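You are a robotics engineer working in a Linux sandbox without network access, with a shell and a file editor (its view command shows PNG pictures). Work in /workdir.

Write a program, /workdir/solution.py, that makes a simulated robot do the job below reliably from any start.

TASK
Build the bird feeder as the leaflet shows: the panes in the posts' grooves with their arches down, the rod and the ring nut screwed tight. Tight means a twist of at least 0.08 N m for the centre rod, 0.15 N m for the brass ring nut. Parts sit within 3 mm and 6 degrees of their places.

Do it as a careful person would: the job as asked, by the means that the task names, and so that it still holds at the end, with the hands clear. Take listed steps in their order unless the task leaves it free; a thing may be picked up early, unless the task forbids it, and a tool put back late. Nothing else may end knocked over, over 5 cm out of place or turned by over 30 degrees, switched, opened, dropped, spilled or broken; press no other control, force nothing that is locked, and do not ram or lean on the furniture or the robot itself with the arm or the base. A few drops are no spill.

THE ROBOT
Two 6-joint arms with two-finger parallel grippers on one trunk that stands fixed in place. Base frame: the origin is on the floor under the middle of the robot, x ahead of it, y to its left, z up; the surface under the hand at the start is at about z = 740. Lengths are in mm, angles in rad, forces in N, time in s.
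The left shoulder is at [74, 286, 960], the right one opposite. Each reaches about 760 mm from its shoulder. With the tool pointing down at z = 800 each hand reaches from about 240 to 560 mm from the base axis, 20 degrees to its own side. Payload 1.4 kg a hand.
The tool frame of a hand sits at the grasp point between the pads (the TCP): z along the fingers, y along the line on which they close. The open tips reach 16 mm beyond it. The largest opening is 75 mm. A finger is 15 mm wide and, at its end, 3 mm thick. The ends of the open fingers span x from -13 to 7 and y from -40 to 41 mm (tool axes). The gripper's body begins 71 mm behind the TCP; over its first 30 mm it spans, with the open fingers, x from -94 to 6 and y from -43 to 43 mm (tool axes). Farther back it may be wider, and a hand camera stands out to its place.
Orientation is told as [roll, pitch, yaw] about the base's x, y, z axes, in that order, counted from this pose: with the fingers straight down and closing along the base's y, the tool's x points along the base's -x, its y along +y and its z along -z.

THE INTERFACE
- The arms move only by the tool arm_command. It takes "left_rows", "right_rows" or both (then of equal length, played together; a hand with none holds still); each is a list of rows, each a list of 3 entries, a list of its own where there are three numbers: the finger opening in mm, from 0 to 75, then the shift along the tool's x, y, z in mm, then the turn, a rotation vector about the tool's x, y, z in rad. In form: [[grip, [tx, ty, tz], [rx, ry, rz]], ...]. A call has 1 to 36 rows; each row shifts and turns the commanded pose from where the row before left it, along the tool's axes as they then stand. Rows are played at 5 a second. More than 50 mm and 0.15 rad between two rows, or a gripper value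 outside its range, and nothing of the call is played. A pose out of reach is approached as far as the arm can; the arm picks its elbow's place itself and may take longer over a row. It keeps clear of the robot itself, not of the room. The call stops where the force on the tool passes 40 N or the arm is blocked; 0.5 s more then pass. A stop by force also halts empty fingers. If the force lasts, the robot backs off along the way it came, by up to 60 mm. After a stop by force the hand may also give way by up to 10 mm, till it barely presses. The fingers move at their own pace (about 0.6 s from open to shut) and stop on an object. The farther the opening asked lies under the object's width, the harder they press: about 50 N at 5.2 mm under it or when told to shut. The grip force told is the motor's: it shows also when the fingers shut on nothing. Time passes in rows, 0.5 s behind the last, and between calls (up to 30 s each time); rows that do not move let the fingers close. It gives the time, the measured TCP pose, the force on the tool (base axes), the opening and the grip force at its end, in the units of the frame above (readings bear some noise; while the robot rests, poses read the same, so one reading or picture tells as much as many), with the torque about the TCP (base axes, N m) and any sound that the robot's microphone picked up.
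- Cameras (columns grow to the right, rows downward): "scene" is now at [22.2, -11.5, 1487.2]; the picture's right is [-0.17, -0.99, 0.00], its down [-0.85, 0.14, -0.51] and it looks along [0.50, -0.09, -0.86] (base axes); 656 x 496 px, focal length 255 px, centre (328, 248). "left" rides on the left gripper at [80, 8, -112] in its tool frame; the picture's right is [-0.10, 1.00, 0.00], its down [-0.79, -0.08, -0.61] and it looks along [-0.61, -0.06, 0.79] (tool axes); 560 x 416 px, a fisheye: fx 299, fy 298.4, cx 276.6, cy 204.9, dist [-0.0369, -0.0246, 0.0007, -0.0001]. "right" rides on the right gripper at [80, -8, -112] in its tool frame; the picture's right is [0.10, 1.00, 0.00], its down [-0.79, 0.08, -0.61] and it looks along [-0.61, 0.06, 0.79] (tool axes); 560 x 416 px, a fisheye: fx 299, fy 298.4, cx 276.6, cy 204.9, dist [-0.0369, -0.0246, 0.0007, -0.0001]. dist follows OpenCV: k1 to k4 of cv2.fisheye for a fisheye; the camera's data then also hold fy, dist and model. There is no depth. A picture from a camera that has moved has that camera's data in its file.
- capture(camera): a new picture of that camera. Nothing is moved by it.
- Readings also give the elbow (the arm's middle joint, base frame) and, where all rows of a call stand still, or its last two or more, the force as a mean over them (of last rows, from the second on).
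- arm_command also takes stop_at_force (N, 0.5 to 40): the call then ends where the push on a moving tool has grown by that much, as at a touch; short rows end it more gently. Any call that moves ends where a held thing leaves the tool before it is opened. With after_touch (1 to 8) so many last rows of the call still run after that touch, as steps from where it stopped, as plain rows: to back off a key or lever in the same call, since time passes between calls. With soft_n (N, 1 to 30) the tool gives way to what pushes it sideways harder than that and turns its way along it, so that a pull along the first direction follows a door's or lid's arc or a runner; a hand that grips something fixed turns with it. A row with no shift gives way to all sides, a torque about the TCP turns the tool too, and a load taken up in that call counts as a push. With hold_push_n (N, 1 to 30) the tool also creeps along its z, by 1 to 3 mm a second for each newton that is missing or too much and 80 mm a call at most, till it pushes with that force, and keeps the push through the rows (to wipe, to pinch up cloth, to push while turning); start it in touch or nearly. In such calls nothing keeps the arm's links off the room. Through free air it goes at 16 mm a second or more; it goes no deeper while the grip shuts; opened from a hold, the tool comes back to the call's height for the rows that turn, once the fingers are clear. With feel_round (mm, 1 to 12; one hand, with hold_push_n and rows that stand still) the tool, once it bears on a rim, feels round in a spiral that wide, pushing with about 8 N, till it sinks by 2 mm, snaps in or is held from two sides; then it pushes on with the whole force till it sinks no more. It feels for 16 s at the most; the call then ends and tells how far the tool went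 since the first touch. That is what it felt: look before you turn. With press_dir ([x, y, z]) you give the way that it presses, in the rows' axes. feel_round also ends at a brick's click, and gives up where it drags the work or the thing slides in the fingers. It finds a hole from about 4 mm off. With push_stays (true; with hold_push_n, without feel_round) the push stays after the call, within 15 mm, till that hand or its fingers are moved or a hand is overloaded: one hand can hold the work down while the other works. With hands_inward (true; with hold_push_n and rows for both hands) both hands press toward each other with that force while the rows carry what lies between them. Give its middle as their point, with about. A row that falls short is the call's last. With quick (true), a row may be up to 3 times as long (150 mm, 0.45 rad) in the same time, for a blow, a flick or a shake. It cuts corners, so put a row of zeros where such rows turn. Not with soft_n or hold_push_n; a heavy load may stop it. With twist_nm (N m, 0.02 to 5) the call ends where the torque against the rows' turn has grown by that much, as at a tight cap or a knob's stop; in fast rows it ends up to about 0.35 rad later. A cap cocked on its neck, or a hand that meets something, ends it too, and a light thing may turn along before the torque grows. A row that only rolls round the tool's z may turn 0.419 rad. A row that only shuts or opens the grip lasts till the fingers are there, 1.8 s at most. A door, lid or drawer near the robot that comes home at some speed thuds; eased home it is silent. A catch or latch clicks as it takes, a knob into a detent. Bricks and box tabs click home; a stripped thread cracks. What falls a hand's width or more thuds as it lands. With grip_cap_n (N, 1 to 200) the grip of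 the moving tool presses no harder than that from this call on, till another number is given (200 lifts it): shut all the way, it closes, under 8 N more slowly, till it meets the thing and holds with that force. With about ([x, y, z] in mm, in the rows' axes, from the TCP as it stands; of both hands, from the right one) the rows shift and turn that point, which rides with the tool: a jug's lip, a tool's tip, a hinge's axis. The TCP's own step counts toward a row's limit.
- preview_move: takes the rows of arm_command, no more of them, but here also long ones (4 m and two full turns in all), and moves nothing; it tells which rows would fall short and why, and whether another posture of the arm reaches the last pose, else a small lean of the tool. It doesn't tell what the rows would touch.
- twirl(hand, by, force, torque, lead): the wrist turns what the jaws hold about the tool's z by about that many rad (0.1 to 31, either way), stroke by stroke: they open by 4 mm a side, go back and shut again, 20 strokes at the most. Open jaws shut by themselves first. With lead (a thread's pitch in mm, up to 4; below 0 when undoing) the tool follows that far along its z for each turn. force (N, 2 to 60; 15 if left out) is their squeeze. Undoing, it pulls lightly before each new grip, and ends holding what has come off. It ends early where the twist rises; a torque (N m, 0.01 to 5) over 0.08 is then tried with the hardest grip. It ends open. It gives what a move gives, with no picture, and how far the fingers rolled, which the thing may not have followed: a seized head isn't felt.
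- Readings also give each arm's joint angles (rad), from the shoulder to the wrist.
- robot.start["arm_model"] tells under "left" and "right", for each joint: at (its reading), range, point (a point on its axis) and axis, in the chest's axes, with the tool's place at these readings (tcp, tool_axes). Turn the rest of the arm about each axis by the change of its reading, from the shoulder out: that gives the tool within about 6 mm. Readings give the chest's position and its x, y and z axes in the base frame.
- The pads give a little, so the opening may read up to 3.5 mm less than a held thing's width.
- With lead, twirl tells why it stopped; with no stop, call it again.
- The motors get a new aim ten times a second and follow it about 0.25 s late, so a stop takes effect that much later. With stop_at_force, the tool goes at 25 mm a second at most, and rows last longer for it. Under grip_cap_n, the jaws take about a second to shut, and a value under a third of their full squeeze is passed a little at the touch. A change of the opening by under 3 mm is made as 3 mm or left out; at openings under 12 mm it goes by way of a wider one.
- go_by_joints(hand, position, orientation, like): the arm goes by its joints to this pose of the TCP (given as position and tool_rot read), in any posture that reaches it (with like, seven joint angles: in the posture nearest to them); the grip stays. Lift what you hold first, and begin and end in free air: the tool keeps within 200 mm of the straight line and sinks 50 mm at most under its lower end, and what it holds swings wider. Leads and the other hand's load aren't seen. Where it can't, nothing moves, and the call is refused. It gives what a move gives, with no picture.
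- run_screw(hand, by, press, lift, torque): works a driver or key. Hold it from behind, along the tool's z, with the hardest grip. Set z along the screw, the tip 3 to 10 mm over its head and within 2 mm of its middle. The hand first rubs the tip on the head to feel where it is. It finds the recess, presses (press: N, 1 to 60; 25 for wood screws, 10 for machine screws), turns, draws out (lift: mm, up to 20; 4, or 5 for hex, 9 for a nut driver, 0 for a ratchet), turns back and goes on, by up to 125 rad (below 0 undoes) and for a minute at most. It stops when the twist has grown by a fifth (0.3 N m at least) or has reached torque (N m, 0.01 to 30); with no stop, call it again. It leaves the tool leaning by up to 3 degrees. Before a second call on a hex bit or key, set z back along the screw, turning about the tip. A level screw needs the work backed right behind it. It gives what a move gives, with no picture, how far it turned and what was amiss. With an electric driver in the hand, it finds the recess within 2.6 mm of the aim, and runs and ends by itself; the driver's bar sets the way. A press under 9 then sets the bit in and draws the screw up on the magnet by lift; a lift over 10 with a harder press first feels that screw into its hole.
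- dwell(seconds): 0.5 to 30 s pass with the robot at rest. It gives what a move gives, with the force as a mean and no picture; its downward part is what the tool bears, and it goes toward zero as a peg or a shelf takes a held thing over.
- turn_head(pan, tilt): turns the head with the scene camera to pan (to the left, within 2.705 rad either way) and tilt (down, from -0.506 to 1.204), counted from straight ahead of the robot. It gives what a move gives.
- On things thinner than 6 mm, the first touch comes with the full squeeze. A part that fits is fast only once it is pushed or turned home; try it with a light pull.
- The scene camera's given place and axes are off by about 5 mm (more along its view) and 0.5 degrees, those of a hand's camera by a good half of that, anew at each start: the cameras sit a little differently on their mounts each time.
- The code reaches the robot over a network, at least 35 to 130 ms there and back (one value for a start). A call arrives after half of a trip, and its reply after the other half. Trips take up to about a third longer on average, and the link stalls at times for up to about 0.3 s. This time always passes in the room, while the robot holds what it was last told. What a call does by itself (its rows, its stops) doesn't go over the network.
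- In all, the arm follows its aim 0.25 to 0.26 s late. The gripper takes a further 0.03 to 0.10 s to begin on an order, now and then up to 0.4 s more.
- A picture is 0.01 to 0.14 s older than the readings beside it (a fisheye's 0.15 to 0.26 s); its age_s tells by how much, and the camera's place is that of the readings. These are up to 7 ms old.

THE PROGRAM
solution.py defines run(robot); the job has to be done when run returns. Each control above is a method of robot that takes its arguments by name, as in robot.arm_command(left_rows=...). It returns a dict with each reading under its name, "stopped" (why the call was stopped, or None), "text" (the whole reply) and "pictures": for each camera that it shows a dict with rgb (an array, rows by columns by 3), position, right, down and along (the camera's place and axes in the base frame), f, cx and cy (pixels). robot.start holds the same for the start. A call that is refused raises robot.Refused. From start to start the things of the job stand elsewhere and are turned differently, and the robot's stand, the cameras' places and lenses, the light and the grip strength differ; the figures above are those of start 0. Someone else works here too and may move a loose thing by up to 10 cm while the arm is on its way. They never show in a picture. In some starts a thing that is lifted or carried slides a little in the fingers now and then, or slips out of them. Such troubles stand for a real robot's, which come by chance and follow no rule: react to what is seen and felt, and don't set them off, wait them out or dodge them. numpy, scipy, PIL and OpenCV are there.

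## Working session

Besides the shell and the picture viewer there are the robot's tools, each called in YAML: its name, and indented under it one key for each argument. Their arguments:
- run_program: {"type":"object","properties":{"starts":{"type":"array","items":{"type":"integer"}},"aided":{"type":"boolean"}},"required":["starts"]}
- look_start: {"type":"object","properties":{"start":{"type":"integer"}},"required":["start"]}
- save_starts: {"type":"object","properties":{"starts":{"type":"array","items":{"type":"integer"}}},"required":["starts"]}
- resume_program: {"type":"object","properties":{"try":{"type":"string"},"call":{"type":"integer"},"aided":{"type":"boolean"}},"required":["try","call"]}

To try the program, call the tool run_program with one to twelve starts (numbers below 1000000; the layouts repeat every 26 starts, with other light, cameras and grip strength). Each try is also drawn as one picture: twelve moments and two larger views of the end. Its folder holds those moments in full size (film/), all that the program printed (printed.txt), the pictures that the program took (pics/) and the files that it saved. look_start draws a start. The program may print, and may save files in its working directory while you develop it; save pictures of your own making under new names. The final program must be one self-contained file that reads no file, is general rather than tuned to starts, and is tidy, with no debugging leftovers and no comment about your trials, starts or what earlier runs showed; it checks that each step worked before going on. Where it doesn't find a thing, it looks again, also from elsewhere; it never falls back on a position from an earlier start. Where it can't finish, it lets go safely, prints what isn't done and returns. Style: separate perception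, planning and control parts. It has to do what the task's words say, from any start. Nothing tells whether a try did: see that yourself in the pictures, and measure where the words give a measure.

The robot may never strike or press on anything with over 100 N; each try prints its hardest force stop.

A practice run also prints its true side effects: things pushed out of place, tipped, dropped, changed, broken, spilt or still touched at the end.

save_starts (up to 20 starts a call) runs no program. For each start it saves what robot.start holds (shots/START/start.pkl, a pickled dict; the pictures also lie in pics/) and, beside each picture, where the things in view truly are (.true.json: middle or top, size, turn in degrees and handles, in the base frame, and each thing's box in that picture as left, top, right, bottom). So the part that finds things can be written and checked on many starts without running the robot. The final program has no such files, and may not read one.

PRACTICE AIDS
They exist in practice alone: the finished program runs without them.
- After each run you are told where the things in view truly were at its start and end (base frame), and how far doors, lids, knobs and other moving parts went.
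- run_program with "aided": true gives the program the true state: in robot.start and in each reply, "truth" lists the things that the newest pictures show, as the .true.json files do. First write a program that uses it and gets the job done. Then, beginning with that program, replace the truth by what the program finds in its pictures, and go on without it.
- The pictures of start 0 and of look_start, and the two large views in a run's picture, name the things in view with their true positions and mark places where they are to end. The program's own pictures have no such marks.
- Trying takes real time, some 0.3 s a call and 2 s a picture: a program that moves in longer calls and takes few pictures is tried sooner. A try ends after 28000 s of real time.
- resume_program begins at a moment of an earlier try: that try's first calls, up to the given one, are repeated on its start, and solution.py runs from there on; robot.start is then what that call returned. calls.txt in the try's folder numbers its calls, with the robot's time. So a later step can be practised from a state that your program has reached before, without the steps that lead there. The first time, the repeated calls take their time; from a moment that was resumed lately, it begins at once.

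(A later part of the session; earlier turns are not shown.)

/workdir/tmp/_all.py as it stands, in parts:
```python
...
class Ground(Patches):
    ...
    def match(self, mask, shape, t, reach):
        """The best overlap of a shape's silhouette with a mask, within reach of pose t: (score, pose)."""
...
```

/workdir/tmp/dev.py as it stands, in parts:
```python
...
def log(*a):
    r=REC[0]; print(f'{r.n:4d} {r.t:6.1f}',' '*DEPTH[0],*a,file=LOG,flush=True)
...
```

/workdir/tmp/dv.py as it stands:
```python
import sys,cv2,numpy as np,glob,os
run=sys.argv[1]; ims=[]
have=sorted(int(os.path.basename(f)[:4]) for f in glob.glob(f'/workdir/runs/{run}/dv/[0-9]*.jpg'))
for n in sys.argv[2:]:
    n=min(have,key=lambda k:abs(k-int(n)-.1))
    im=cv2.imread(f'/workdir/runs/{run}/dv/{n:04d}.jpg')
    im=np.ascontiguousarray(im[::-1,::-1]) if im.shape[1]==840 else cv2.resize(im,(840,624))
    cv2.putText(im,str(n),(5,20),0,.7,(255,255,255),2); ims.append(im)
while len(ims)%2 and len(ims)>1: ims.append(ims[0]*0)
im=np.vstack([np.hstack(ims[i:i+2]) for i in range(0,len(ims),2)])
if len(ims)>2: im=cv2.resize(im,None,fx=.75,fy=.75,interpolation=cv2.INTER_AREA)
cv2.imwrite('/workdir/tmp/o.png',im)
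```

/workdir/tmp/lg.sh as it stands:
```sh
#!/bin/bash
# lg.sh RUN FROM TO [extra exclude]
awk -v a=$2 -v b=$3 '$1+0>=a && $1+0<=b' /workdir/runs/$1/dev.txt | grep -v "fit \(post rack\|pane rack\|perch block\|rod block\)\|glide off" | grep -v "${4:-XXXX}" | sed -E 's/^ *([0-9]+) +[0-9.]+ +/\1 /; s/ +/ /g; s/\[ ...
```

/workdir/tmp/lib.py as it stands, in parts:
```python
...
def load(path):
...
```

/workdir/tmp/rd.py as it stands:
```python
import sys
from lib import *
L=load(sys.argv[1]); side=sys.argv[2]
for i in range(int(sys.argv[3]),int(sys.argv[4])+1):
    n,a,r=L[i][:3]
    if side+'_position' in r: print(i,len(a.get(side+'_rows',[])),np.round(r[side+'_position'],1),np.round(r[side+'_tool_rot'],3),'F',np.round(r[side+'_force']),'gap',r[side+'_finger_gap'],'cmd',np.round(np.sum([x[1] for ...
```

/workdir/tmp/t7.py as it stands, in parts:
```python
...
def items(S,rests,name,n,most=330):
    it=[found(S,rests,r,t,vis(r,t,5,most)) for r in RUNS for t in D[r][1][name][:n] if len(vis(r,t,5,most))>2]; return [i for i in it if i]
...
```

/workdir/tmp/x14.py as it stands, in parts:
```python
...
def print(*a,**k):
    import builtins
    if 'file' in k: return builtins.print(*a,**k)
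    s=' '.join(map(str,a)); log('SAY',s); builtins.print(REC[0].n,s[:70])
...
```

```bash
cd /workdir; cat src/o_fit.py
```

```text
# ======================================================================================================================
# Control: fitting and screwing
# ======================================================================================================================

class Fitter:
    """Puts the thing that an arm holds into a seat, while the other hand's camera watches from the side.

    goal is the thing's pose in the seat, in the base's frame.
    """

    HOVER, MOST_BIAS = 2.5, vec(8, 8, 8, 0.04, 0.04, 0.04)
    RISES, WIND_UPS = (5, 12, 18, 18, 13, 8, 4, 1.5, 0), (0, 0, 1, 0.5, 0, 0, 0, 0, 0)
    TRIES = [(0, 0), (0, 0), (0, 1), (0, -1), (1, 0), (-1, 0)]
    JOSTLE, UNSEATED = vec(0.4, 0.4, 0, 0.001, 0.001, 0.03), vec(3, 3, 5, 0.08, 0.08, 0.08)

    def __init__(self, hands, arm, seat, goal):
        self.hands, self.world, self.driver = hands, hands.world, hands.driver
        self.arm, self.onlookers, self.thing, self.kind = arm, [arm], arm.held, arm.held.kind
        self.seat, self.goal, self.bias, self.shown = seat, goal, np.zeros(6), 0.0
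        self.mates = [mate for mate in self.world.of_kind(self.kind.mate)
                      if mate.seat is not None and norm((mate.seat - goal)[:2, 3]) < 70]

    def place(self, height):
        """Where the thing should be at some height over its seat, given how its mates stand."""
        t = self.goal @ shift(0, 0, height)
        if not self.mates:
            return t
        drawn = np.array([mate.seat[:3, 3] - t[:3, 3] for mate in self.mates]) * (1, 1, 0)
        moves = np.array([(mate.t - mate.seat) @ (0, 0, min(t[2, 3] - FLOOR, mate.shape.high[2]), 1)
                          for mate in self.mates])[:, :3] * (1, 1, 0)
        return moved_by(spun(t, t[:3, 3], cross(drawn, moves)[:, 2].sum() / ((drawn ** 2).sum() + 1)), moves.mean(0))

    def tool(self, height):
        return self.world.base.world() @ self.place(height) @ step(self.bias) @ inv(self.thing.t)

    def height(self):
        return relative(self.thing, self.world.base)[2, 3] - self.goal[2, 3]

    def error(self, height):
        return offset(self.place(height), relative(self.thing, self.world.base))

    def miss(self, height, aside):
        """How far the thing is off its line, in units of its play."""
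        error = self.error(height)
        across = np.abs(error[:2] - aside) + (0, self.kind.span * abs(error[5]))
        return max((across / self.kind.play).max(), abs(error[2]) / 1.5)

    def take_in(self, view):
        if self.arm.held:
            self.world.measure_held(view, self.thing)
            self.shown = max(self.shown, self.world.try_fit(view, self.thing).share)
        if self.kind.mate is POST:
            self.world.check_posts(view)
        for mate in self.mates:
            self.world.measure(view, mate)
        if self.arm.held and set(self.mates) & set(self.world.tipped()):
            raise Trouble("a post has tipped over")

    def sight(self):
        for arm in self.onlookers:
            self.take_in(self.hands.glance(arm)[0])

    def post_witness(self):
        """Sets the other hand's camera, if there is room, where it sees best what the hand's own sees worst."""
        world, arm, witness = self.world, self.arm, self.world.other(self.arm)
        entry = carry(world.base.world() @ self.goal, Z * (self.kind.catches[0] + self.kind.shape.low[2]))
        own = unit((entry - arm.camera.world()[:3, 3]) * (1, 1, 0) - 100 * arm.tool.world()[:3, 0] * (1, 1, 0))
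        low = self.tool(self.kind.fall)
        lowered = [node for tool in (low, low @ shift(0, 0, -BACK_OFF)) for node in
                   arm_nodes(arm, arm.inverse(tool)[0], 60)]

        def wish(postures, sight):
            return travel(postures, witness.q) / 3000 + 1.5 * (sight @ own) ** 2 + 1.5 * np.abs(sight[:, 2] + 0.35)

        ignoring = [self.thing, world.base] + self.mates
        for point, more in ((entry, []), (entry + 20 * Z, arm.fingers)):
            with contextlib.suppress(Trouble):
                distance = 170 + 0.5 * self.thing.shape.radius
                view = self.hands.look_at(witness, point, distance, ignoring + more, wish, lowered)[0]
                break
        else:
            return self.hands.park(witness)
        self.onlookers.append(witness)
        self.take_in(view)

    def approach(self):
        self.hands.make_room(self.arm)
        postures, margins = self.arm.inverse([self.tool(self.kind.entry + LIFT * share) for share in (2.5, 2, 1.5, 1)])
        if margins[-1] < 0:
            raise Trouble("the seat is out of the %s arm's reach" % self.arm.name)
        self.driver.go(self.arm, postures[np.argmax(margins >= min(margins[-1], 0.04))])
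        self.take_in(self.hands.glance(self.arm)[0])
        self.world.estimate.doubt(self.thing, 0.2 * World.SLIP, axes=inv(self.thing.t))
        self.post_witness()

    def align(self, height, aside):
        """Comes down to a height again and again, till the readings and then the pictures show the thing on its line."""
        for count in range(9):
            self.driver.sink(self.arm, [self.tool(height + rise) for rise in self.RISES], self.WIND_UPS)
            if self.miss(height, aside) < 1 + 0.1 * count or count % 4 == 3:
                self.sight()
                if self.miss(height, aside) < 1.1 + 0.1 * count:
                    return
            error = self.error(height) - np.r_[aside, 0, 0, 0, 0]
            self.bias = np.clip(self.bias - (0.9 if count == 0 else 0.6) * error, -self.MOST_BIAS, self.MOST_BIAS)
        if self.miss(height, aside) > 4:
            raise Trouble("the %s doesn't come onto its line" % self.thing.name)

    def check_hold(self):
        """Makes sure that the thing has shown plainly in some view; else it isn't held as it is thought to be."""
        if self.shown < (0.45 if self.kind in (CUP, NUT) else 0.6) - 0.08 * self.thing.misses:
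            self.hands.distrust(self.thing)
            self.thing.astray = True
            raise Trouble("the %s doesn't show as it is thought to be held" % self.thing.name)

    def probe(self, catch):
        """Goes on down in short steps; tells whether the thing got past a height at which it may catch."""
        for depth in (1.5, 4.0) if self.kind.thread else (1.5, 4.0, 6.5):
            self.driver.sink(self.arm, [self.tool(catch - depth)])
            if self.height() > catch - depth + 2.6:
                return False
        return True

    def stir(self, catch, radius):
        """Slides the thing round in a small circle on what it has caught on; tells whether it then goes on down."""
        tool, middle = self.tool(catch - 4), self.thing.world()[:3, 3]
        swing = radius / max(self.kind.span, 30) if self.kind.span else 0.0
        tools = [moved_by(spun(tool, middle, swing * math.sin(2 * a)), radius * vec(math.cos(a), math.sin(a), 0))
                 for a in np.linspace(0, 2 * PI, 13)]
        self.driver.follow(self.arm, self.arm.inverse([tool] + tools + [tool])[0], 1.5)
        self.driver.sink(self.arm, [self.tool(catch - 5)])
        return self.height() < catch - 2

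    def work_in(self, catch):
        """Stirs the thing in ever wider circles, unless that would upset the posts; tells whether it went on down."""
        return self.kind.mate is not POST and any(self.stir(catch, radius) for radius in (1.0, 1.8, 2.6))

    def get_past(self, catch):
        """Goes down past a height at which the thing may catch; tells whether it did."""
        if self.height() > catch + self.HOVER + 4:
            self.descend(catch + self.HOVER)
        return self.probe(catch) or self.work_in(catch)

    def descend(self, height):
        """Goes down the line to a height, minding how far the thing is off it and how far the arm lags."""
        while self.height() > height + 1:
            before = self.height()
            goal = max(height, before - 30)
            self.driver.sink(self.arm, [self.tool(h) for h in np.linspace(before, goal, int((before - goal) / 6) + 2)[1:]])
            lag, moved = self.height() - goal, before - self.height() > 0.7
            if lag > (9 if moved else 4) and not self.work_in(self.height()):
                raise Trouble("the %s sticks on its way down" % self.thing.name)
            self.bias[:3] -= np.r_[np.clip(0.6 * self.error(goal)[:2], -1, 1), np.clip(self.height() - goal - 2, 0, 3)]
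            if goal == height and lag < (2.5 if moved else 4):
                return

    def run_in_grooves(self):
        """Rocks a pane that has just entered, so that both posts take its edges, and sees halfway down that they did."""
        self.descend(POST_LENGTH - 10)
        tool, across = self.tool(POST_LENGTH - 10), self.thing.world()[:3, 1]
        self.driver.follow(self.arm, self.arm.inverse(moved_by(tool, np.outer((0, 2.2, -2.2, 1.5, -1.5, 0), across)))[0], 1.5)
        self.descend(45)
        views = [self.hands.glance(arm)[0] for arm in self.onlookers]
        for post in self.mates:
            axis = cross(Z, unit(post.t[:3, 3] - self.goal[:3, 3])) @ post.t[:3, :3]
            leaning = [post.t @ turn(axis * angle) for angle in (0.04, 0.06, 0.08)]
            if sum(self.world.rival(view, post, leaning)[0] for view in views) > 24:
                raise Trouble("the pane pushes a post aside")

    def lower(self):
        kind = self.kind
        self.descend(kind.hover + self.HOVER + self.RISES[0] + 10)
        for aside in self.TRIES:
            self.align(kind.hover + self.HOVER, 1.3 * kind.play * aside)
            self.check_hold()
            if all(self.get_past(catch) for catch in kind.catches):
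                if kind is PANE:
                    self.run_in_grooves()
                self.descend(kind.fall)
                if not kind.fall:
                    self.driver.sink(self.arm, [self.tool(-2.5)])
                return
            self.world.estimate.doubt(self.thing, 0.05 * World.SLIP, axes=inv(self.thing.t))
            for mate in self.mates:
                self.world.estimate.doubt(mate, self.JOSTLE)
            self.driver.glide(self.arm, moved_by(self.arm.tool.world(), (kind.hover + 8 - self.height()) * Z), 8)
            self.sight()
        raise Trouble("the %s doesn't go in" % self.thing.name)

    def withdraw(self):
        """Takes the thing straight up and out again, if it is still held."""
        if self.arm.held:
            rise = max(self.kind.entry + LIFT - self.height(), 0)
            self.driver.glide(self.arm, moved_by(self.arm.tool.world(), rise * Z), 8)
            for mate in self.mates:
                self.world.estimate.doubt(mate, self.JOSTLE)
            if self.kind is ROD:
                self.sound()

    def sound(self):
        """Feels for the floor beside the stud with the rod's end, as pictures hardly show how far it has slid."""
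        self.bias, aside = np.zeros(6), 18 * unit((self.arm.foot - self.thing.middle()) * (1, 1, 0))
        above = moved_by(self.tool(self.height() + LIFT), aside)
        self.driver.glide(self.arm, moved_by(above, -aside), 8)
        self.driver.glide(self.arm, above, 8)
        for height in np.arange(self.height() - 4, -16, -4):
            self.driver.sink(self.arm, [moved_by(self.tool(height), aside)])
            if self.height() > height + 5:
                self.thing.t = self.thing.t @ shift(0, 0, -self.height())
                break
        self.driver.glide(self.arm, above, 8)

    def views(self):
        """Yields views of the thing: from where the cameras are, then from other sides."""
        for arm in self.onlookers[::-1]:
            yield self.hands.glance(arm)[0]
        with contextlib.suppress(Trouble):
            for view, _ in self.hands.look_round(self.arm, self.thing, [150 + self.kind.shape.radius] * 2):
                yield view

    def leave(self):
        """Lets go and sees whether the thing has come to sit in its seat."""
        world, thing, votes = self.world, self.thing, []
        self.arm.held = None
        world.stand(thing, world.base, self.goal, self.kind.entry, 0.008)
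        self.hands.let_go(self.arm, self.arm.gap + 1)
        world.estimate.doubt(world.base, (0.4, 0.4, 0, 0, 0, 0.003))
        for mate in self.mates:
            world.estimate.doubt(mate, self.JOSTLE)
        for view in self.views():
            too_high = world.rival(view, thing, moved_by(thing.t, np.outer((4, 7, 10), Z)))[0] > 15
            votes.append(-1 if too_high else int(world.measure(view, thing, 0.4)))
            self.take_in(view)
            if len(votes) >= len(self.onlookers) and sum(votes) > 0:
                break
        else:
            world.estimate.doubt(thing, self.UNSEATED)
            thing.astray = True
            self.hands.find(thing, self.arm)
        if not world.sits(thing, self.seat):
            raise Trouble("the %s doesn't sit in its place" % thing.name)
        thing.seat = self.seat


class Screwer:
    """Screws a thing tight that a fitter has set on its thread; the fingers' squeeze limits the twist."""

    PITCH, PUSH = 1.1, vec(0, 0, -4)

    def __init__(self, hands, thing):
        self.hands, self.world, self.driver = hands, hands.world, hands.driver
        self.thing, self.thread, self.seat = thing, thing.kind.thread, SEATS[thing.kind][0]

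    def on_thread(self):
        way, lean = self.world.misfit(self.thing, self.seat)
        return self.thing.started and norm(way[:2]) < 5 and lean < 0.1

    def mount(self):
        """Takes the thing to stand on its thread, as high and as turned as it is thought to be."""
        t = relative(self.thing, self.world.base)
        self.world.stand(self.thing, self.world.base, flat(0, 0, t[2, 3], yaw_of(t)), self.thing.kind.entry, 0.004)

    def start(self, t):
        """Makes a first stroke with the hold that brought the thing to pose t on the base, and lets go."""
        thing, world = self.thing, self.world
        arm = world.holder(thing)
        with contextlib.suppress(Trouble):
            self.hands.park(world.other(arm))
        tool = world.base.world() @ t @ inv(thing.t)
        postures = plan_stroke(room_for(world, arm), arm, thing, tool, arm.gap + LEAVE_GAP)
        thing.started = True
        with contextlib.suppress(Trouble):
            self.driver.follow(arm, postures, 30, self.PUSH)
            self.driver.follow(arm, postures[[-1, -1]], 30)
        self.mount()
        arm.held = None
        self.hands.let_go(arm, arm.gap + 1, TAKE_GAP)

    def centre(self, hold):
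        """Sets the open fingers round the thing, after a look at it."""
        arm, thing = hold.arm, self.thing
        self.world.measure(self.hands.glance(arm)[0], thing)
        tool = moved_by(self.world.base.world() @ hold.grasp, (thing.t[2, 3] * Z))
        if norm((arm.tool.world() - tool)[:3, 3]) > 2:
            self.driver.glide_freely(arm, tool, 10)
        return tool

    def stroke(self, hold, postures):
        """Turns the thing once and goes back; gives the twist that the wrist is relieved of as the fingers open.

        It shows both in the torque reading and in how far the wrist springs forward.
        """
        arm, driver = hold.arm, self.driver
        driver.grip(arm, 0)
        if abs(arm.gap - hold.width) > 4:
            self.hands.distrust(self.thing)
            self.hands.let_go(arm, hold.width, TURN_GAP)
            raise Trouble("the fingers shut to %.0f mm on the %s" % (arm.gap, self.thing.name))
        driver.follow(arm, postures, 49)
        wound, before = driver.twist(arm), arm.reading
        driver.grip(arm, hold.width + TURN_GAP)
        twist = (wound - driver.twist(arm) + offset(before, arm.reading)[5] * arm.STIFFNESS[5]) / 2
        driver.follow(arm, postures[::-1], 49)
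        return twist

    def tight(self, twists):
        """Whether the thing is down and the last strokes' twist is enough; a mean of few readings has to be higher."""
        firm = any(len(twists) >= count and np.mean(twists[-count:]) > self.thread.twist + extra
                   for count, extra in ((2, 0.06), (3, 0.03), (7, 0.01)))
        return firm and self.thing.t[2, 3] < self.seat[2, 3] + 1

    def tighten(self):
        world, thing = self.world, self.thing
        self.mount()
        hold = plan_screwing(world, thing)
        hold.grasp = turn(Z * yaw_of(thing.t)) @ hold.grasp
        arm, twists, turned = hold.arm, [], 0.0
        self.hands.make_room(arm)
        self.hands.ready(arm, hold.width + TURN_GAP)
        self.driver.go(arm, posture_for(arm, backed_off(arm, world.base.world() @ shift(*thing.t[:3, 3]) @ hold.grasp)))
        while not self.tight(twists):
            postures = plan_stroke(room_for(world, arm, [thing]), arm, thing, self.centre(hold), hold.width + TURN_GAP)
            if turned > 85 or len(postures) < 4:
                self.hands.let_go(arm, hold.width, TURN_GAP)
                raise Trouble("the %s doesn't get tight" % thing.name)
            # The twist that is left at a stroke's end varies with where it ends.
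            postures = postures[:len(postures) - min(sum(np.less(twists, self.thread.twist)) % 7, len(postures) // 4)]
            twists.append(self.stroke(hold, postures))
            angle = STROKE_STEP * (len(postures) - 1)
            turned += angle
            height = max(thing.t[2, 3] - self.PITCH * angle / (2 * PI), self.seat[2, 3])
            thing.t = flat(*thing.t[:2, 3], height, yaw_of(thing.t) - angle)
            world.estimate.doubt(thing, (0, 0, 0.3, 0, 0, 0.2))
        self.hands.let_go(arm, hold.width, TURN_GAP)
        thing.seat = self.seat
```

```bash
cd /workdir/tmp; export OMP_NUM_THREADS=1; ./lg.sh 035_start66 150 212 | cut -c1-110; python3 rd.py 035_start66 right 160 168; python3 rd.py 035_start66 right 208 220; python3 dv.py 035_start66 161 164 167 211
```

```text
151 fit base L n319 sh0.82/0.78 su0 d[-0.1 -0.1 0.1][0 0 1]
151 fit post L n159 sh0.70/0.67 su2 d[-0.2 -0.1 0.6][0 -0 -1]
152 fit base R n291 sh0.88/0.83 su1 d[0.6 0.2 0.4][-1 -0 1]
152 fit post R n68 sh0.78/0.78 su3 d[0.2 0.7 -0 ][1 -2 10]
152 -> None h 0.5 err[0.03 0.49][0 -1 9] bias[-0.3 -1 1 ]
152 CHECKPOINT post
152 advance
152 install (post)
152 bring post ([45 -45 25])
152 take right[0 1 60]z[0 -0.2 -0.98] post
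153 close_on right[0 1 60]z[0 -0.2 -0.98] post
153 READY parks right
157 fit post R n132 sh0.86/0.79 su1 d[-0.2 0.2 0.3][-1 0 -3]
160 grip (0,200.00) right tcp[548.9 -217.5 816.8] gap15.4 F 53.4 M -0.02 -0.02 spring 0.02
162 fit post R n94 sh0.78/0.67 su0 d[-0.6 -0.4 0.5][-9 9 7]
162 fit post R n94 sh0.78/0.67 su0 d[-0.6 -0.4 0.5][-9 9 7]
162 approach
164 fit base R n186 sh0.14/0.12 su2 d[-0.3 -0.1 0 ][-1 0 4]
164 fit+ base R n173 sh0.21/0.17 su8 d[6.7 -7.3 1.2][0 -1 10]
164 fit+ base R n177 sh0.23/0.21 su6 d[12.2 -9.5 3.6][-38 -58 34]
164 fit post R n94 sh0.82/0.80 su1 d[0.1 -0.2 0.2][-6 -2 4]
164 fit post R n94 sh0.82/0.80 su1 d[0.1 -0.2 0.2][-6 -2 4]
164 fit post R n95 sh0.82/0.80 su0 d[0 -0 0.1][-2 -1 2]
167 fit base L n254 sh0.90/0.86 su4 d[1.2 -1.2 -1 ][0 1 4]
167 fit post L n53 sh0.64/0.48 su13 d[-0 8.2 -0.1][38 -0 -3]
167 fit post L n53 sh0.64/0.48 su13 d[-0 8.2 -0.1][38 -0 -3]
167 fit+ post L n53 sh0.78/0.75 su2 d[0 7.8 -6.4][19 1 7]
167 fit post L n53 sh0.78/0.75 su0 d[-0.2 -0 -0.1][-0 2 1]
167 -> None h 8.4 err[-1.19 8.28][17 -3 6] bias[0 0 0]
167 descend 27.50
167 -> None h 8.4 err[-1.19 8.28][17 -3 6] bias[0 0 0]
167 align 12.50 [0 0]
167 TROUBLE out of the right arm's reach
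167 TROUBLE out of the right arm's reach
167 SAY Trying again: out of the right arm's reach
167 advance
167 install (post)
167 bring post ([45 -45 25])
167 hand_over right [0.43 0.45 2.01 -0.59 0.69 -1.42] left[0 -0 13]z[0 0.78 0.62]
169 close_on left[0 -0 13]z[0 0.78 0.62] post
171 fit base L n110 sh0.90/0.87 su6 d[1.5 -1.5 -2.1][-5 -6 -3]
171 fit post L n56 sh0.32/0.29 su2 d[-1.6 0.5 -0.7][-1 26 0]
174 grip (0,200.00) left tcp[542.8 53.3 908.2] gap15.4 F 53.8 M -0.03 0.02 spring 0.01
174 let_go right 16.40
175 grip (24.40) right tcp[516.5 11.3 933.2] gap24.3 F 0.1 M -0.04 -0.03 spring -0.0
177 fit base L n94 sh0.89/0.87 su5 d[0.1 -0.6 -1.3][-5 -2 0]
177 fit post L n19 sh0.12/0.11 su0 d[0 -0.6 0.2][-2 -2 -2]
177 fit post L n19 sh0.12/0.11 su0 d[0 -0.6 0.2][-2 -2 -2]
177 hand_over left [0.51 0.49 1.75 -0.18 1.05 -1.12] right[1 0 60]z[-0.2 0 -0.98]
179 close_on right[1 0 60]z[-0.2 0 -0.98] post
181 fit post R n91 sh0.78/0.76 su28 d[1.8 -9.3 1.9][-9 -8 -15]
185 grip (0,200.00) right tcp[538.9 -25.7 972.3] gap14.9 F 54.2 M -0.13 -0.09 spring 0.15
185 let_go left 16.40
186 grip (24.40) left tcp[538.9 -0.8 958.5] gap24.2 F 0.0 M 0.12 -0.04 spring 0.22
188 fit post R n105 sh0.74/0.58 su2 d[0.4 0.3 -1.2][4 22 -2]
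188 fit post R n105 sh0.74/0.58 su2 d[0.4 0.3 -1.2][4 22 -2]
188 fit+ post R n102 sh0.77/0.64 su0 d[-0.3 0.1 -3.1][3 33 8]
188 hand_over right [0.13 0.39 1.76 0.28 0.61 0.44] left[0 -11 -4]z[0 0.62 0.78]
190 close_on left[0 -11 -4]z[0 0.62 0.78] post
192 fit post L n18 sh0.50/0.57 su4 d[2.1 -1 1 ][0 -9 2]
195 grip (0,200.00) left tcp[455.7 -35.3 942.4] gap15.0 F 54.4 M 0.02 0.03 spring -0.0
195 let_go right 15.90
196 grip (23.90) right tcp[465.7 -81.7 962 ] gap23.8 F 0.2 M -0.02 -0.01 spring 0.04
198 fit post L n11 sh0.18/0.22 su1 d[-0 0.6 0 ][19 -2 -3]
198 fit post L n11 sh0.18/0.22 su1 d[-0 0.6 0 ][19 -2 -3]
198 hand_over left [0.7 0.37 2.07 -1.02 0.48 -0.1 ] right[0 1 60]z[0 -0.2 -0.98]
200 close_on right[0 1 60]z[0 -0.2 -0.98] post
202 fit base R n168 sh0.94/0.91 su6 d[3.2 1.3 2.6][2 -5 4]
202 fit post R n137 sh0.78/0.71 su7 d[-1.6 -1.4 -3.1][-5 -6 -8]
205 grip (0,200.00) right tcp[299.2 -159.6 1078.1] gap15.4 F 53.7 M 0.01 -0.06 spring -0.02
205 let_go left 16.00
206 grip (24.00) left tcp[320.4 -109.3 1044.6] gap24.0 F 0.0 M 0.03 0.0 spring -0.01
208 fit base R n165 sh0.95/0.93 su1 d[0.2 -0.3 0.6][-0 0 -0]
208 fit post R n91 sh0.68/0.63 su0 d[-0 -0.3 0 ][-12 -1 14]
208 fit post R n91 sh0.68/0.63 su0 d[-0 -0.3 0 ][-12 -1 14]
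208 fit+ post R n91 sh0.69/0.64 su0 d[0 -0.2 0.2][-15 -2 16]
208 approach
211 fit base R n160 sh0.46/0.37 su7 d[0.3 -1.5 1.2][-1 -1 2]
211 fit+ base R n160 sh0.87/0.84 su4 d[5.1 -1.5 1.2][1 -1 2]
211 fit post R n91 sh0.75/0.65 su1 d[0.2 -0.1 -0.4][3 -1 11]
211 fit post R n91 sh0.75/0.65 su1 d[0.2 -0.1 -0.4][3 -1 11]
211 fit+ post R n84 sh0.74/0.68 su1 d[0.3 0.7 -1.4][65 -1 10]
211 fit post R n92 sh0.76/0.68 su0 d[0.1 -0 -0.1][1 -1 1]
160 1 [ 556.1 -212.7  824.4] [ 0.058 -0.29  -0.049] F [-2.  0. -0.] gap 15.4 cmd [0. 0. 0.] 
161 4 [ 556.3 -213.6  846. ] [ 0.056 -0.281 -0.047] F [-0. -1. -0.] gap 15.4 cmd [-10.    0.7 -26.9] 
163 27 [381.3 151.7 880.7] [-0.068 -0.365  1.555] F [-11. -16.   1.] gap 15.4 cmd [-82.2 386.   24.2] 
165 0 [373.7 140.2 852.5] [-0.019 -0.297  1.537] F [4. 6. 1.] gap 15.4 cmd [0 0 0] stopped in row 1 (ri
166 0 [373.1 139.2 852.1] [-0.017 -0.293  1.538] F [3. 3. 0.] gap 15.4 cmd [0 0 0] 
168 0 [373.2 139.5 852.8] [-0.019 -0.295  1.538] F [2. 3. 1.] gap 15.4 cmd [0 0 0] 
209 0 [ 296.  -160.7 1097.4] [-0.653 -0.979  1.892] F [-0.  0. -1.] gap 15.4 cmd [0 0 0] 
210 20 [370.2 138.  859.9] [-0.033 -0.297  1.539] F [-4. -5. -1.] gap 15.4 cmd [-90.6  -4.8 429.8] 
212 0 [370.7 138.7 861.4] [-0.035 -0.3    1.539] F [-2. -4. -1.] gap 15.4 cmd [0 0 0] 
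214 10 [371.1 139.9 848.4] [-0.026 -0.348  1.533] F [0. 0. 0.] gap 15.4 cmd [-1.  -1.   7.6] 
215 10 [371.7 140.9 850.3] [-0.028 -0.364  1.537] F [2. 2. 0.] gap 15.4 cmd [-1.4 -0.9 -3.3] 
216 10 [373.  142.  854.5] [-0.033 -0.368  1.538] F [ 1.  2. -1.] gap 15.4 cmd [-0.1 -0.3 -1.3] 
217 10 [372.2 141.3 850.7] [-0.03  -0.363  1.534] F [2. 1. 0.] gap 15.4 cmd [1.5 0.6 0.7] 
220 3 [373.4 142.5 864.8] [-0.035 -0.37   1.534] F [2. 0. 0.] gap 15.4 cmd [-3.4 -1.4 -7.2] 
```

View /workdir/tmp/o.png

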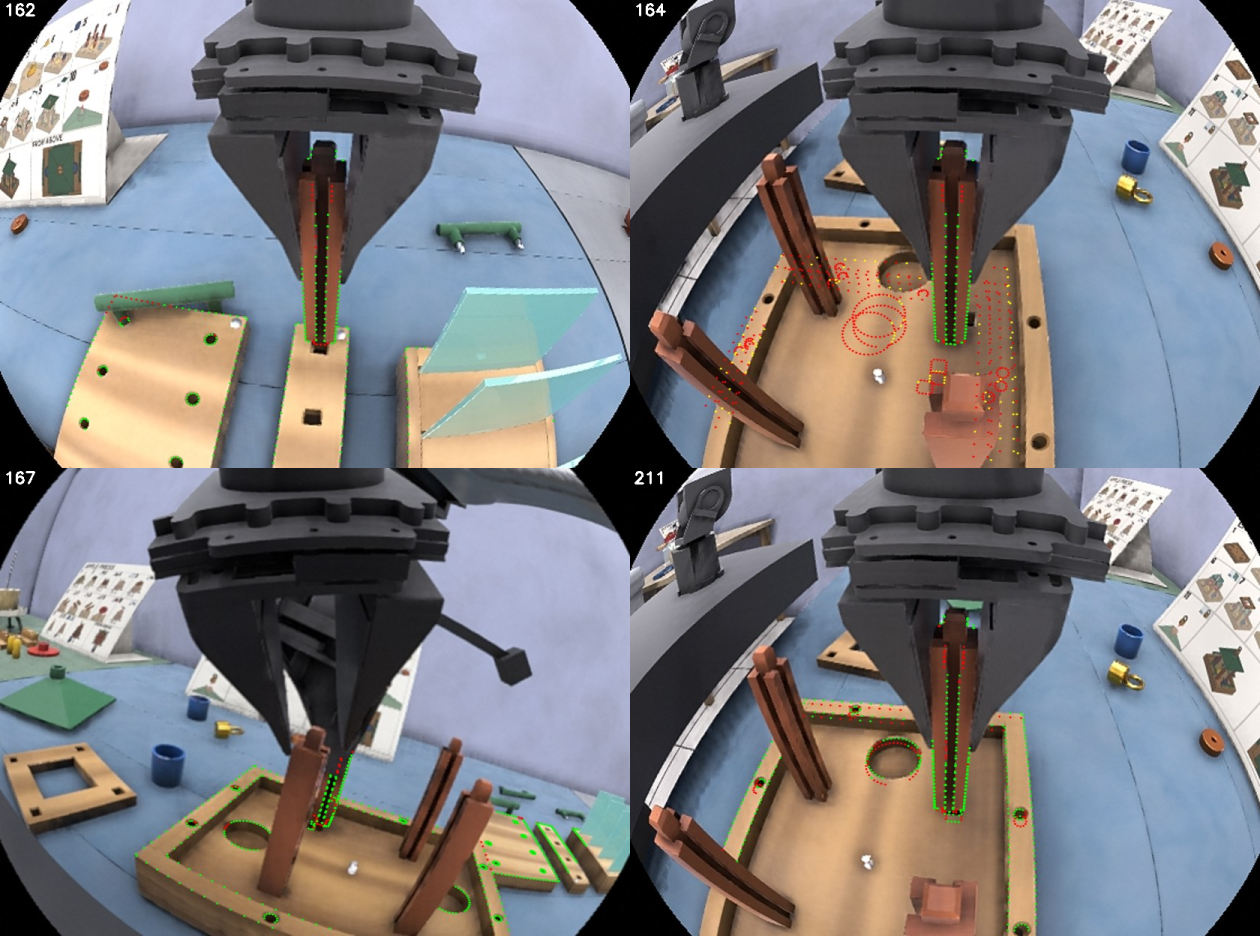

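```bash
cd /workdir/tmp; export OMP_NUM_THREADS=1; python3 - <<'EOF'
from lib import *
L=load('035_start66')
for i in (163,164,165,166,210,214,215,216,217):
    n,a,r=L[i][:3]
    print(i,n,r.get('time'),r.get('right_joint angles'),r.get('right_position'),(r.get('stopped') or '')[:300])
print(L[163][2]['text'][:600])
EOF
cat ../src/k_site.py; cat cp.py; ./lg.sh 035_start40 85 100 "fit "
```

```text
163 arm_command 313.4 [0.951, 1.162, 0.0, 0.424, 1.213, 1.424, -0.565] [381.3, 151.7, 880.7] 
164 capture None None None 
165 arm_command 314.6 [0.949, 1.187, 0.0, 0.476, 1.22, 1.424, -0.565] [373.7, 140.2, 852.5] stopped in row 1 (right hand): the force on the tool passed its limit at 40 N (the readings are from after the stop); the commanded pose is now the measured one
166 arm_command 319.3 [0.949, 1.183, 0.0, 0.485, 1.218, 1.424, -0.565] [373.1, 139.2, 852.1] 
210 arm_command 417.6 [0.956, 1.124, 0.0, 0.572, 1.178, 1.436, -0.56] [370.2, 138.0, 859.9] 
214 arm_command 426.6 [0.946, 1.051, 0.0, 0.764, 1.019, 1.403, -0.555] [371.1, 139.9, 848.4] 
215 arm_command 429.2 [0.944, 1.031, 0.0, 0.796, 0.993, 1.395, -0.559] [371.7, 140.9, 850.3] 
216 arm_command 431.7 [0.944, 1.035, 0.0, 0.775, 1.005, 1.396, -0.559] [373.0, 142.0, 854.5] 
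217 arm_command 434.3 [0.944, 1.035, 0.0, 0.787, 0.997, 1.396, -0.555] [372.2, 141.3, 850.7] 
time: 313.4
left_position: [209.9, 535.9, 1042.9]
left_tool_rot: [-0.003, -0.238, 1.0]
left_force: [0.9, 0.7, -0.4]
left_mean force: [0.14, 0.09, -0.13]
left_moment: [0.0, -0.05, 0.02]
left_finger_gap: 21.9
left_grip_force: 0.0
left_joint angles: [-1.007, 0.005, 0.0, 1.553, 1.344, 1.566, -0.007]
left_elbow: [71.2, 318.0, 1223.9]
right_position: [381.3, 151.7, 880.7]
right_tool_rot: [-0.068, -0.365, 1.555]
right_force: [-11.4, -16.3, 1.0]
right_mean force: [-6.34, -8.58, 3.06]
right_moment: [0.01, -0.01, -0.04]
right_finger_gap: 15.4
right_grip_force: 54.1
right_joint angles: [0.951, 1.162, 0.0


# ======================================================================================================================
# Planning: the place to build at
# ======================================================================================================================

def fixed_room(world):
    holders = world.of_kind(PERCH_BLOCK, *STOCK)
    return Room([thing for thing in world.things if any(map(thing.hangs_on, holders))] + world.zones + [world.plate])


def plan_site(world):
    """Where both arms reach all of the feeder: square to the robot, and as near to its middle as the holders allow."""
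    quarters = round(yaw_of(world.base.t) / (PI / 2))
    sites = np.array([flat(336 if quarters % 2 else 322, y, TABLE, quarters * PI / 2) for y in range(0, 250, 5)])
    return sites[np.argmax(fixed_room(world).gaps(BASE.shape, sites) > 11)]


def sliding(a, b):
    """The poses that the base goes through from a to b."""
    way = offset(a, b)
    return np.array([between(a, b, share) for share in np.linspace(0, 1, int(norm(way[:3]) / 10 + abs(way[5]) * 15) + 2)])


def plan_slide(world, site):
    """The poses that the base goes through to a site, past the holders."""
    start, room, ways = world.base.t, fixed_room(world), []
    least = min(8, room.gaps(BASE.shape, start[None])[0] - 2)
    (x0, y0), (x1, y1) = start[:2, 3], site[:2, 3]
    for x, y, turned in itertools.product(np.linspace(x0, x1, 4), (y0, (y0 + y1) / 2, *(max(y0, y1) + vec(15, 35, 60))),
                                          (0.3, 1.0)):
        via = flat(x, y, TABLE, yaw_of(start) + turned * wrap(yaw_of(site) - yaw_of(start)))
        ways.append(np.vstack([sliding(start, via), sliding(via, site)[1:]]))
    for way in [sliding(start, site)] + sorted(ways, key=len):
        if room.gaps(BASE.shape, way).min() > least:
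            return way
    raise Trouble("no way for the base past the holders")


def swept_room(way):
    """The space that the base needs on its way and at its end."""
    around = zone_shape((-145, -115, 0), (145, 115, RIM))
    return Room([Node(t, None, BASE.shape) for t in way[::3]] + [Node(way[-1], None, around)])


def in_the_way(world, way):
    room, fixed = swept_room(way), fixed_room(world).nodes
    loose = [thing for thing in world.things if not thing.hangs_on(world.base) and thing not in fixed]
    now = Room([world.base])
    return [thing for thing in loose for t in [thing.world()[None]]
            if room.gaps(thing.shape, t)[0] < min(12, now.gaps(thing.shape, t)[0] - 2)]


def litter(world, wanted):
    """The other loose parts that lie on or against the feeder, or over a wanted one: the highest first."""
    feeder = Room([thing for thing in world.things if thing is world.base or thing.seat is not None])
    above = Room([Node(t, None, wanted.shape) for t in moved_by(wanted.world(), np.outer((6, 15, 30), Z))])
    loose = [thing for thing in world.of_kind(*SEATS)
             if thing is not wanted and thing.seat is None and not thing.started and not world.holder(thing)]
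    things = [thing for thing in loose for t in [thing.world()[None]]
              if feeder.gaps(thing.shape, t)[0] < 3 or above.gaps(thing.shape, t)[0] < -1.5]
    return sorted(things, key=lambda thing: -thing.middle()[2])


def plan_drag(world, way):
    """The hold on the base's rim that takes it farthest along a way, and through how many of its poses."""
    room, best = still_room(world, [world.base]), []
    grasps = all_grasps(BASE).reshape(-1, 4, 4)
    widths, along = np.tile(BASE.widths, 2), unit(way[-1, :3, 3] - way[0, :3, 3])
    lever = np.abs(cross((way[0] @ grasps)[:, :3, 3] - way[0, :3, 3], along)[:, 2])
    for arm in world.arms:
        costs = np.array([grasp_costs(arm, room, BASE, t, grasps, widths + TAKE_GAP, 0) for t in way[::2]])
        costs = np.maximum.accumulate(costs, 0)
        total = costs + np.tile(BASE.costs, 2) + lever / 60 + 6 * np.linspace(1, 0, len(costs))[:, None]
        if len(costs) > 1:
            total[0] = np.inf
        reached, i = cheapest(total)
        count = len(way) if reached == len(costs) - 1 else 2 * reached + 1
        best.append((total[reached, i], Hold(arm, grasps[i], widths[i]), count))
    if not np.isfinite(min(best, key=first)[0]):
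        raise Trouble("no hold on the base")
    return min(best, key=first)[1:]
from lib import *
import lib,_all
def restore(path):
    class U(pickle.Unpickler):
        def persistent_load(s,k):
            if k[0]=='robot': return None
            if k[0]=='cls': return getattr(_all,k[1])
            o=getattr(_all,k[0])
            return o if len(k)==1 else o.shape if k[1]=='shape' else SEATS[o][k[1]]
    return U(open('/workdir/runs/'+path,'rb')).load()
def views(run,cp,first,pick):
    """yield (call, world, view) for chosen calls with the checkpoint's estimate; first = call number of log entry 0"""
    W=restore(f'{run}/cp{cp:04d}.pkl').world
    for i,(n,kw,r,tag) in enumerate(load(run)):
        if 'left_position' in r: W.read(r)
        if n=='capture' and i+first in pick: yield i+first,W,W.view(kw['camera'],r['pictures'][kw['camera']])
def zoom(view,things,W,point,half=60,scale=5,marks=True):
    c=view.project(point); x0,y0=np.clip(np.rint(c-half).astype(int),0,view.size-2*half)
    im=cv2.resize(view.rgb[y0:y0+2*half,x0:x0+2*half,::-1].astype(np.uint8),None,fx=scale,fy=scale,interpolation=cv2.INTER_CUBIC)
    for t in things:
        for u in Trace(view,t,W.blinds()).pixels: cv2.circle(im,tuple(np.rint(((u-(x0,y0)+.5)*scale-.5)*16).astype(int)),16,(0,255,0),-1,cv2.LINE_AA,4)
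    return np.ascontiguousarray(im[::-1,::-1])
85 close_on right[0 1 60]z[0 -0.2 -0.98] post
85 READY parks right
91 grip (0,200.00) right tcp[460.4 -217 816 ] gap15.3 F 54.4 M 0.0 -0.02 spring 0.0
93 approach
95 fit+ base R n228 sh0.88/0.85 su5 d[6.1 -3.1 1.3][3 -1 1]
97 fit+ base L n350 sh0.93/0.90 su5 d[-6.3 3.5 -0.6][2 -3 -1]
97 -> None h 23.1 err[1.27 6.03][4 16 14] bias[0 0 0]
97 descend 27.50
97 -> None h 23.1 err[1.27 6.03][4 16 14] bias[0 0 0]
97 align 12.50 [0 0]
97 TROUBLE out of the right arm's reach
98 SAY Trying again: out of the right arm's reach
98 advance
98 install (post,post,post)
98 bring post ([45 -45 25],[45 45 25],[-45 45 25])
98 approach
```

```bash
cd /workdir/tmp; export OMP_NUM_THREADS=1; cat > f7.py <<'EOF'
import glob,re,sys,pickle,numpy as np
out=[]
for d in sorted(glob.glob('/workdir/runs/03[245]_start*')):
    want={}; name=None
    for l in open(d+'/dev.txt'):
        m=re.match(r'\s*(\d+)\s+[\d.]+\s+(\w+) ?(.*)',l)
        if not m: continue
        if m[2]=='bring': name=m[3].split()[0]
        if m[2]=='approach': want[int(m[1])]=name
    f=open(d+'/log.pkl','rb'); i=0; last=None; L=[]
    while True:
        try: n,a,r,t=pickle.load(f)
        except EOFError: break
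        L.append((n,list(a),{k:r.get(k) for k in ('left_joint angles','right_joint angles')}))
    for c,name in want.items():
        j=next((k for k in range(c+1,len(L)) if L[k][0]=='capture'),None)
        if not j or L[j-1][0]!='arm_command': continue
        side=L[j-1][1][0][:-5]; out.append((L[j-1][2][side+'_joint angles'][3]-.24,d[-11:],c,name,side))
out.sort()
print(len(out)); 
for o in out[:45]: print('%.2f'%o[0],*o[1:])
EOF
python3 f7.py
```

```text
613
0.18 035_start66 162 post right
0.20 032_start27 407 pane right
0.23 035_start44 172 post right
0.24 032_start27 323 post right
0.26 032_start43 401 post right
0.31 035_start40 93 post right
0.32 035_start66 234 post right
0.32 034_start69 510 post right
0.33 035_start66 208 post right
0.34 034_start63 622 perch right
0.35 035_start69 83 post right
0.35 032_start27 621 perch right
0.38 034_start52 655 perch right
0.38 034_start44 1500 post right
0.39 035_start43 75 post right
0.39 032_start40 386 pane right
0.40 032_start41 305 post right
0.41 035_start41 96 post right
0.43 032_start42 61 rod right
0.43 034_start63 248 post right
0.45 034_start44 333 post right
0.45 034_start52 715 perch right
0.50 032_start31 374 post right
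0.52 034_start63 59 rod right
0.53 032_start35 589 perch left
0.54 032_start42 467 pane right
0.54 034_start68 1006 perch right
0.54 034_start68 59 rod right
0.55 034_start66 584 pane right
0.56 032_start43 521 pane right
0.56 032_start39 626 perch left
0.57 032_start33 351 post right
0.58 035_start52 163 post right
0.59 034_start52 616 perch left
0.59 034_start68 804 pane right
0.59 035_start40 428 pane right
0.60 034_start66 70 rod right
0.60 032_start30 763 perch left
0.60 032_start42 322 post right
0.61 034_start52 363 post right
0.63 032_start34 674 perch right
0.63 032_start40 90 rod right
0.64 035_start66 545 pane right
0.65 035_start52 109 post right
0.65 034_start68 699 post right
```

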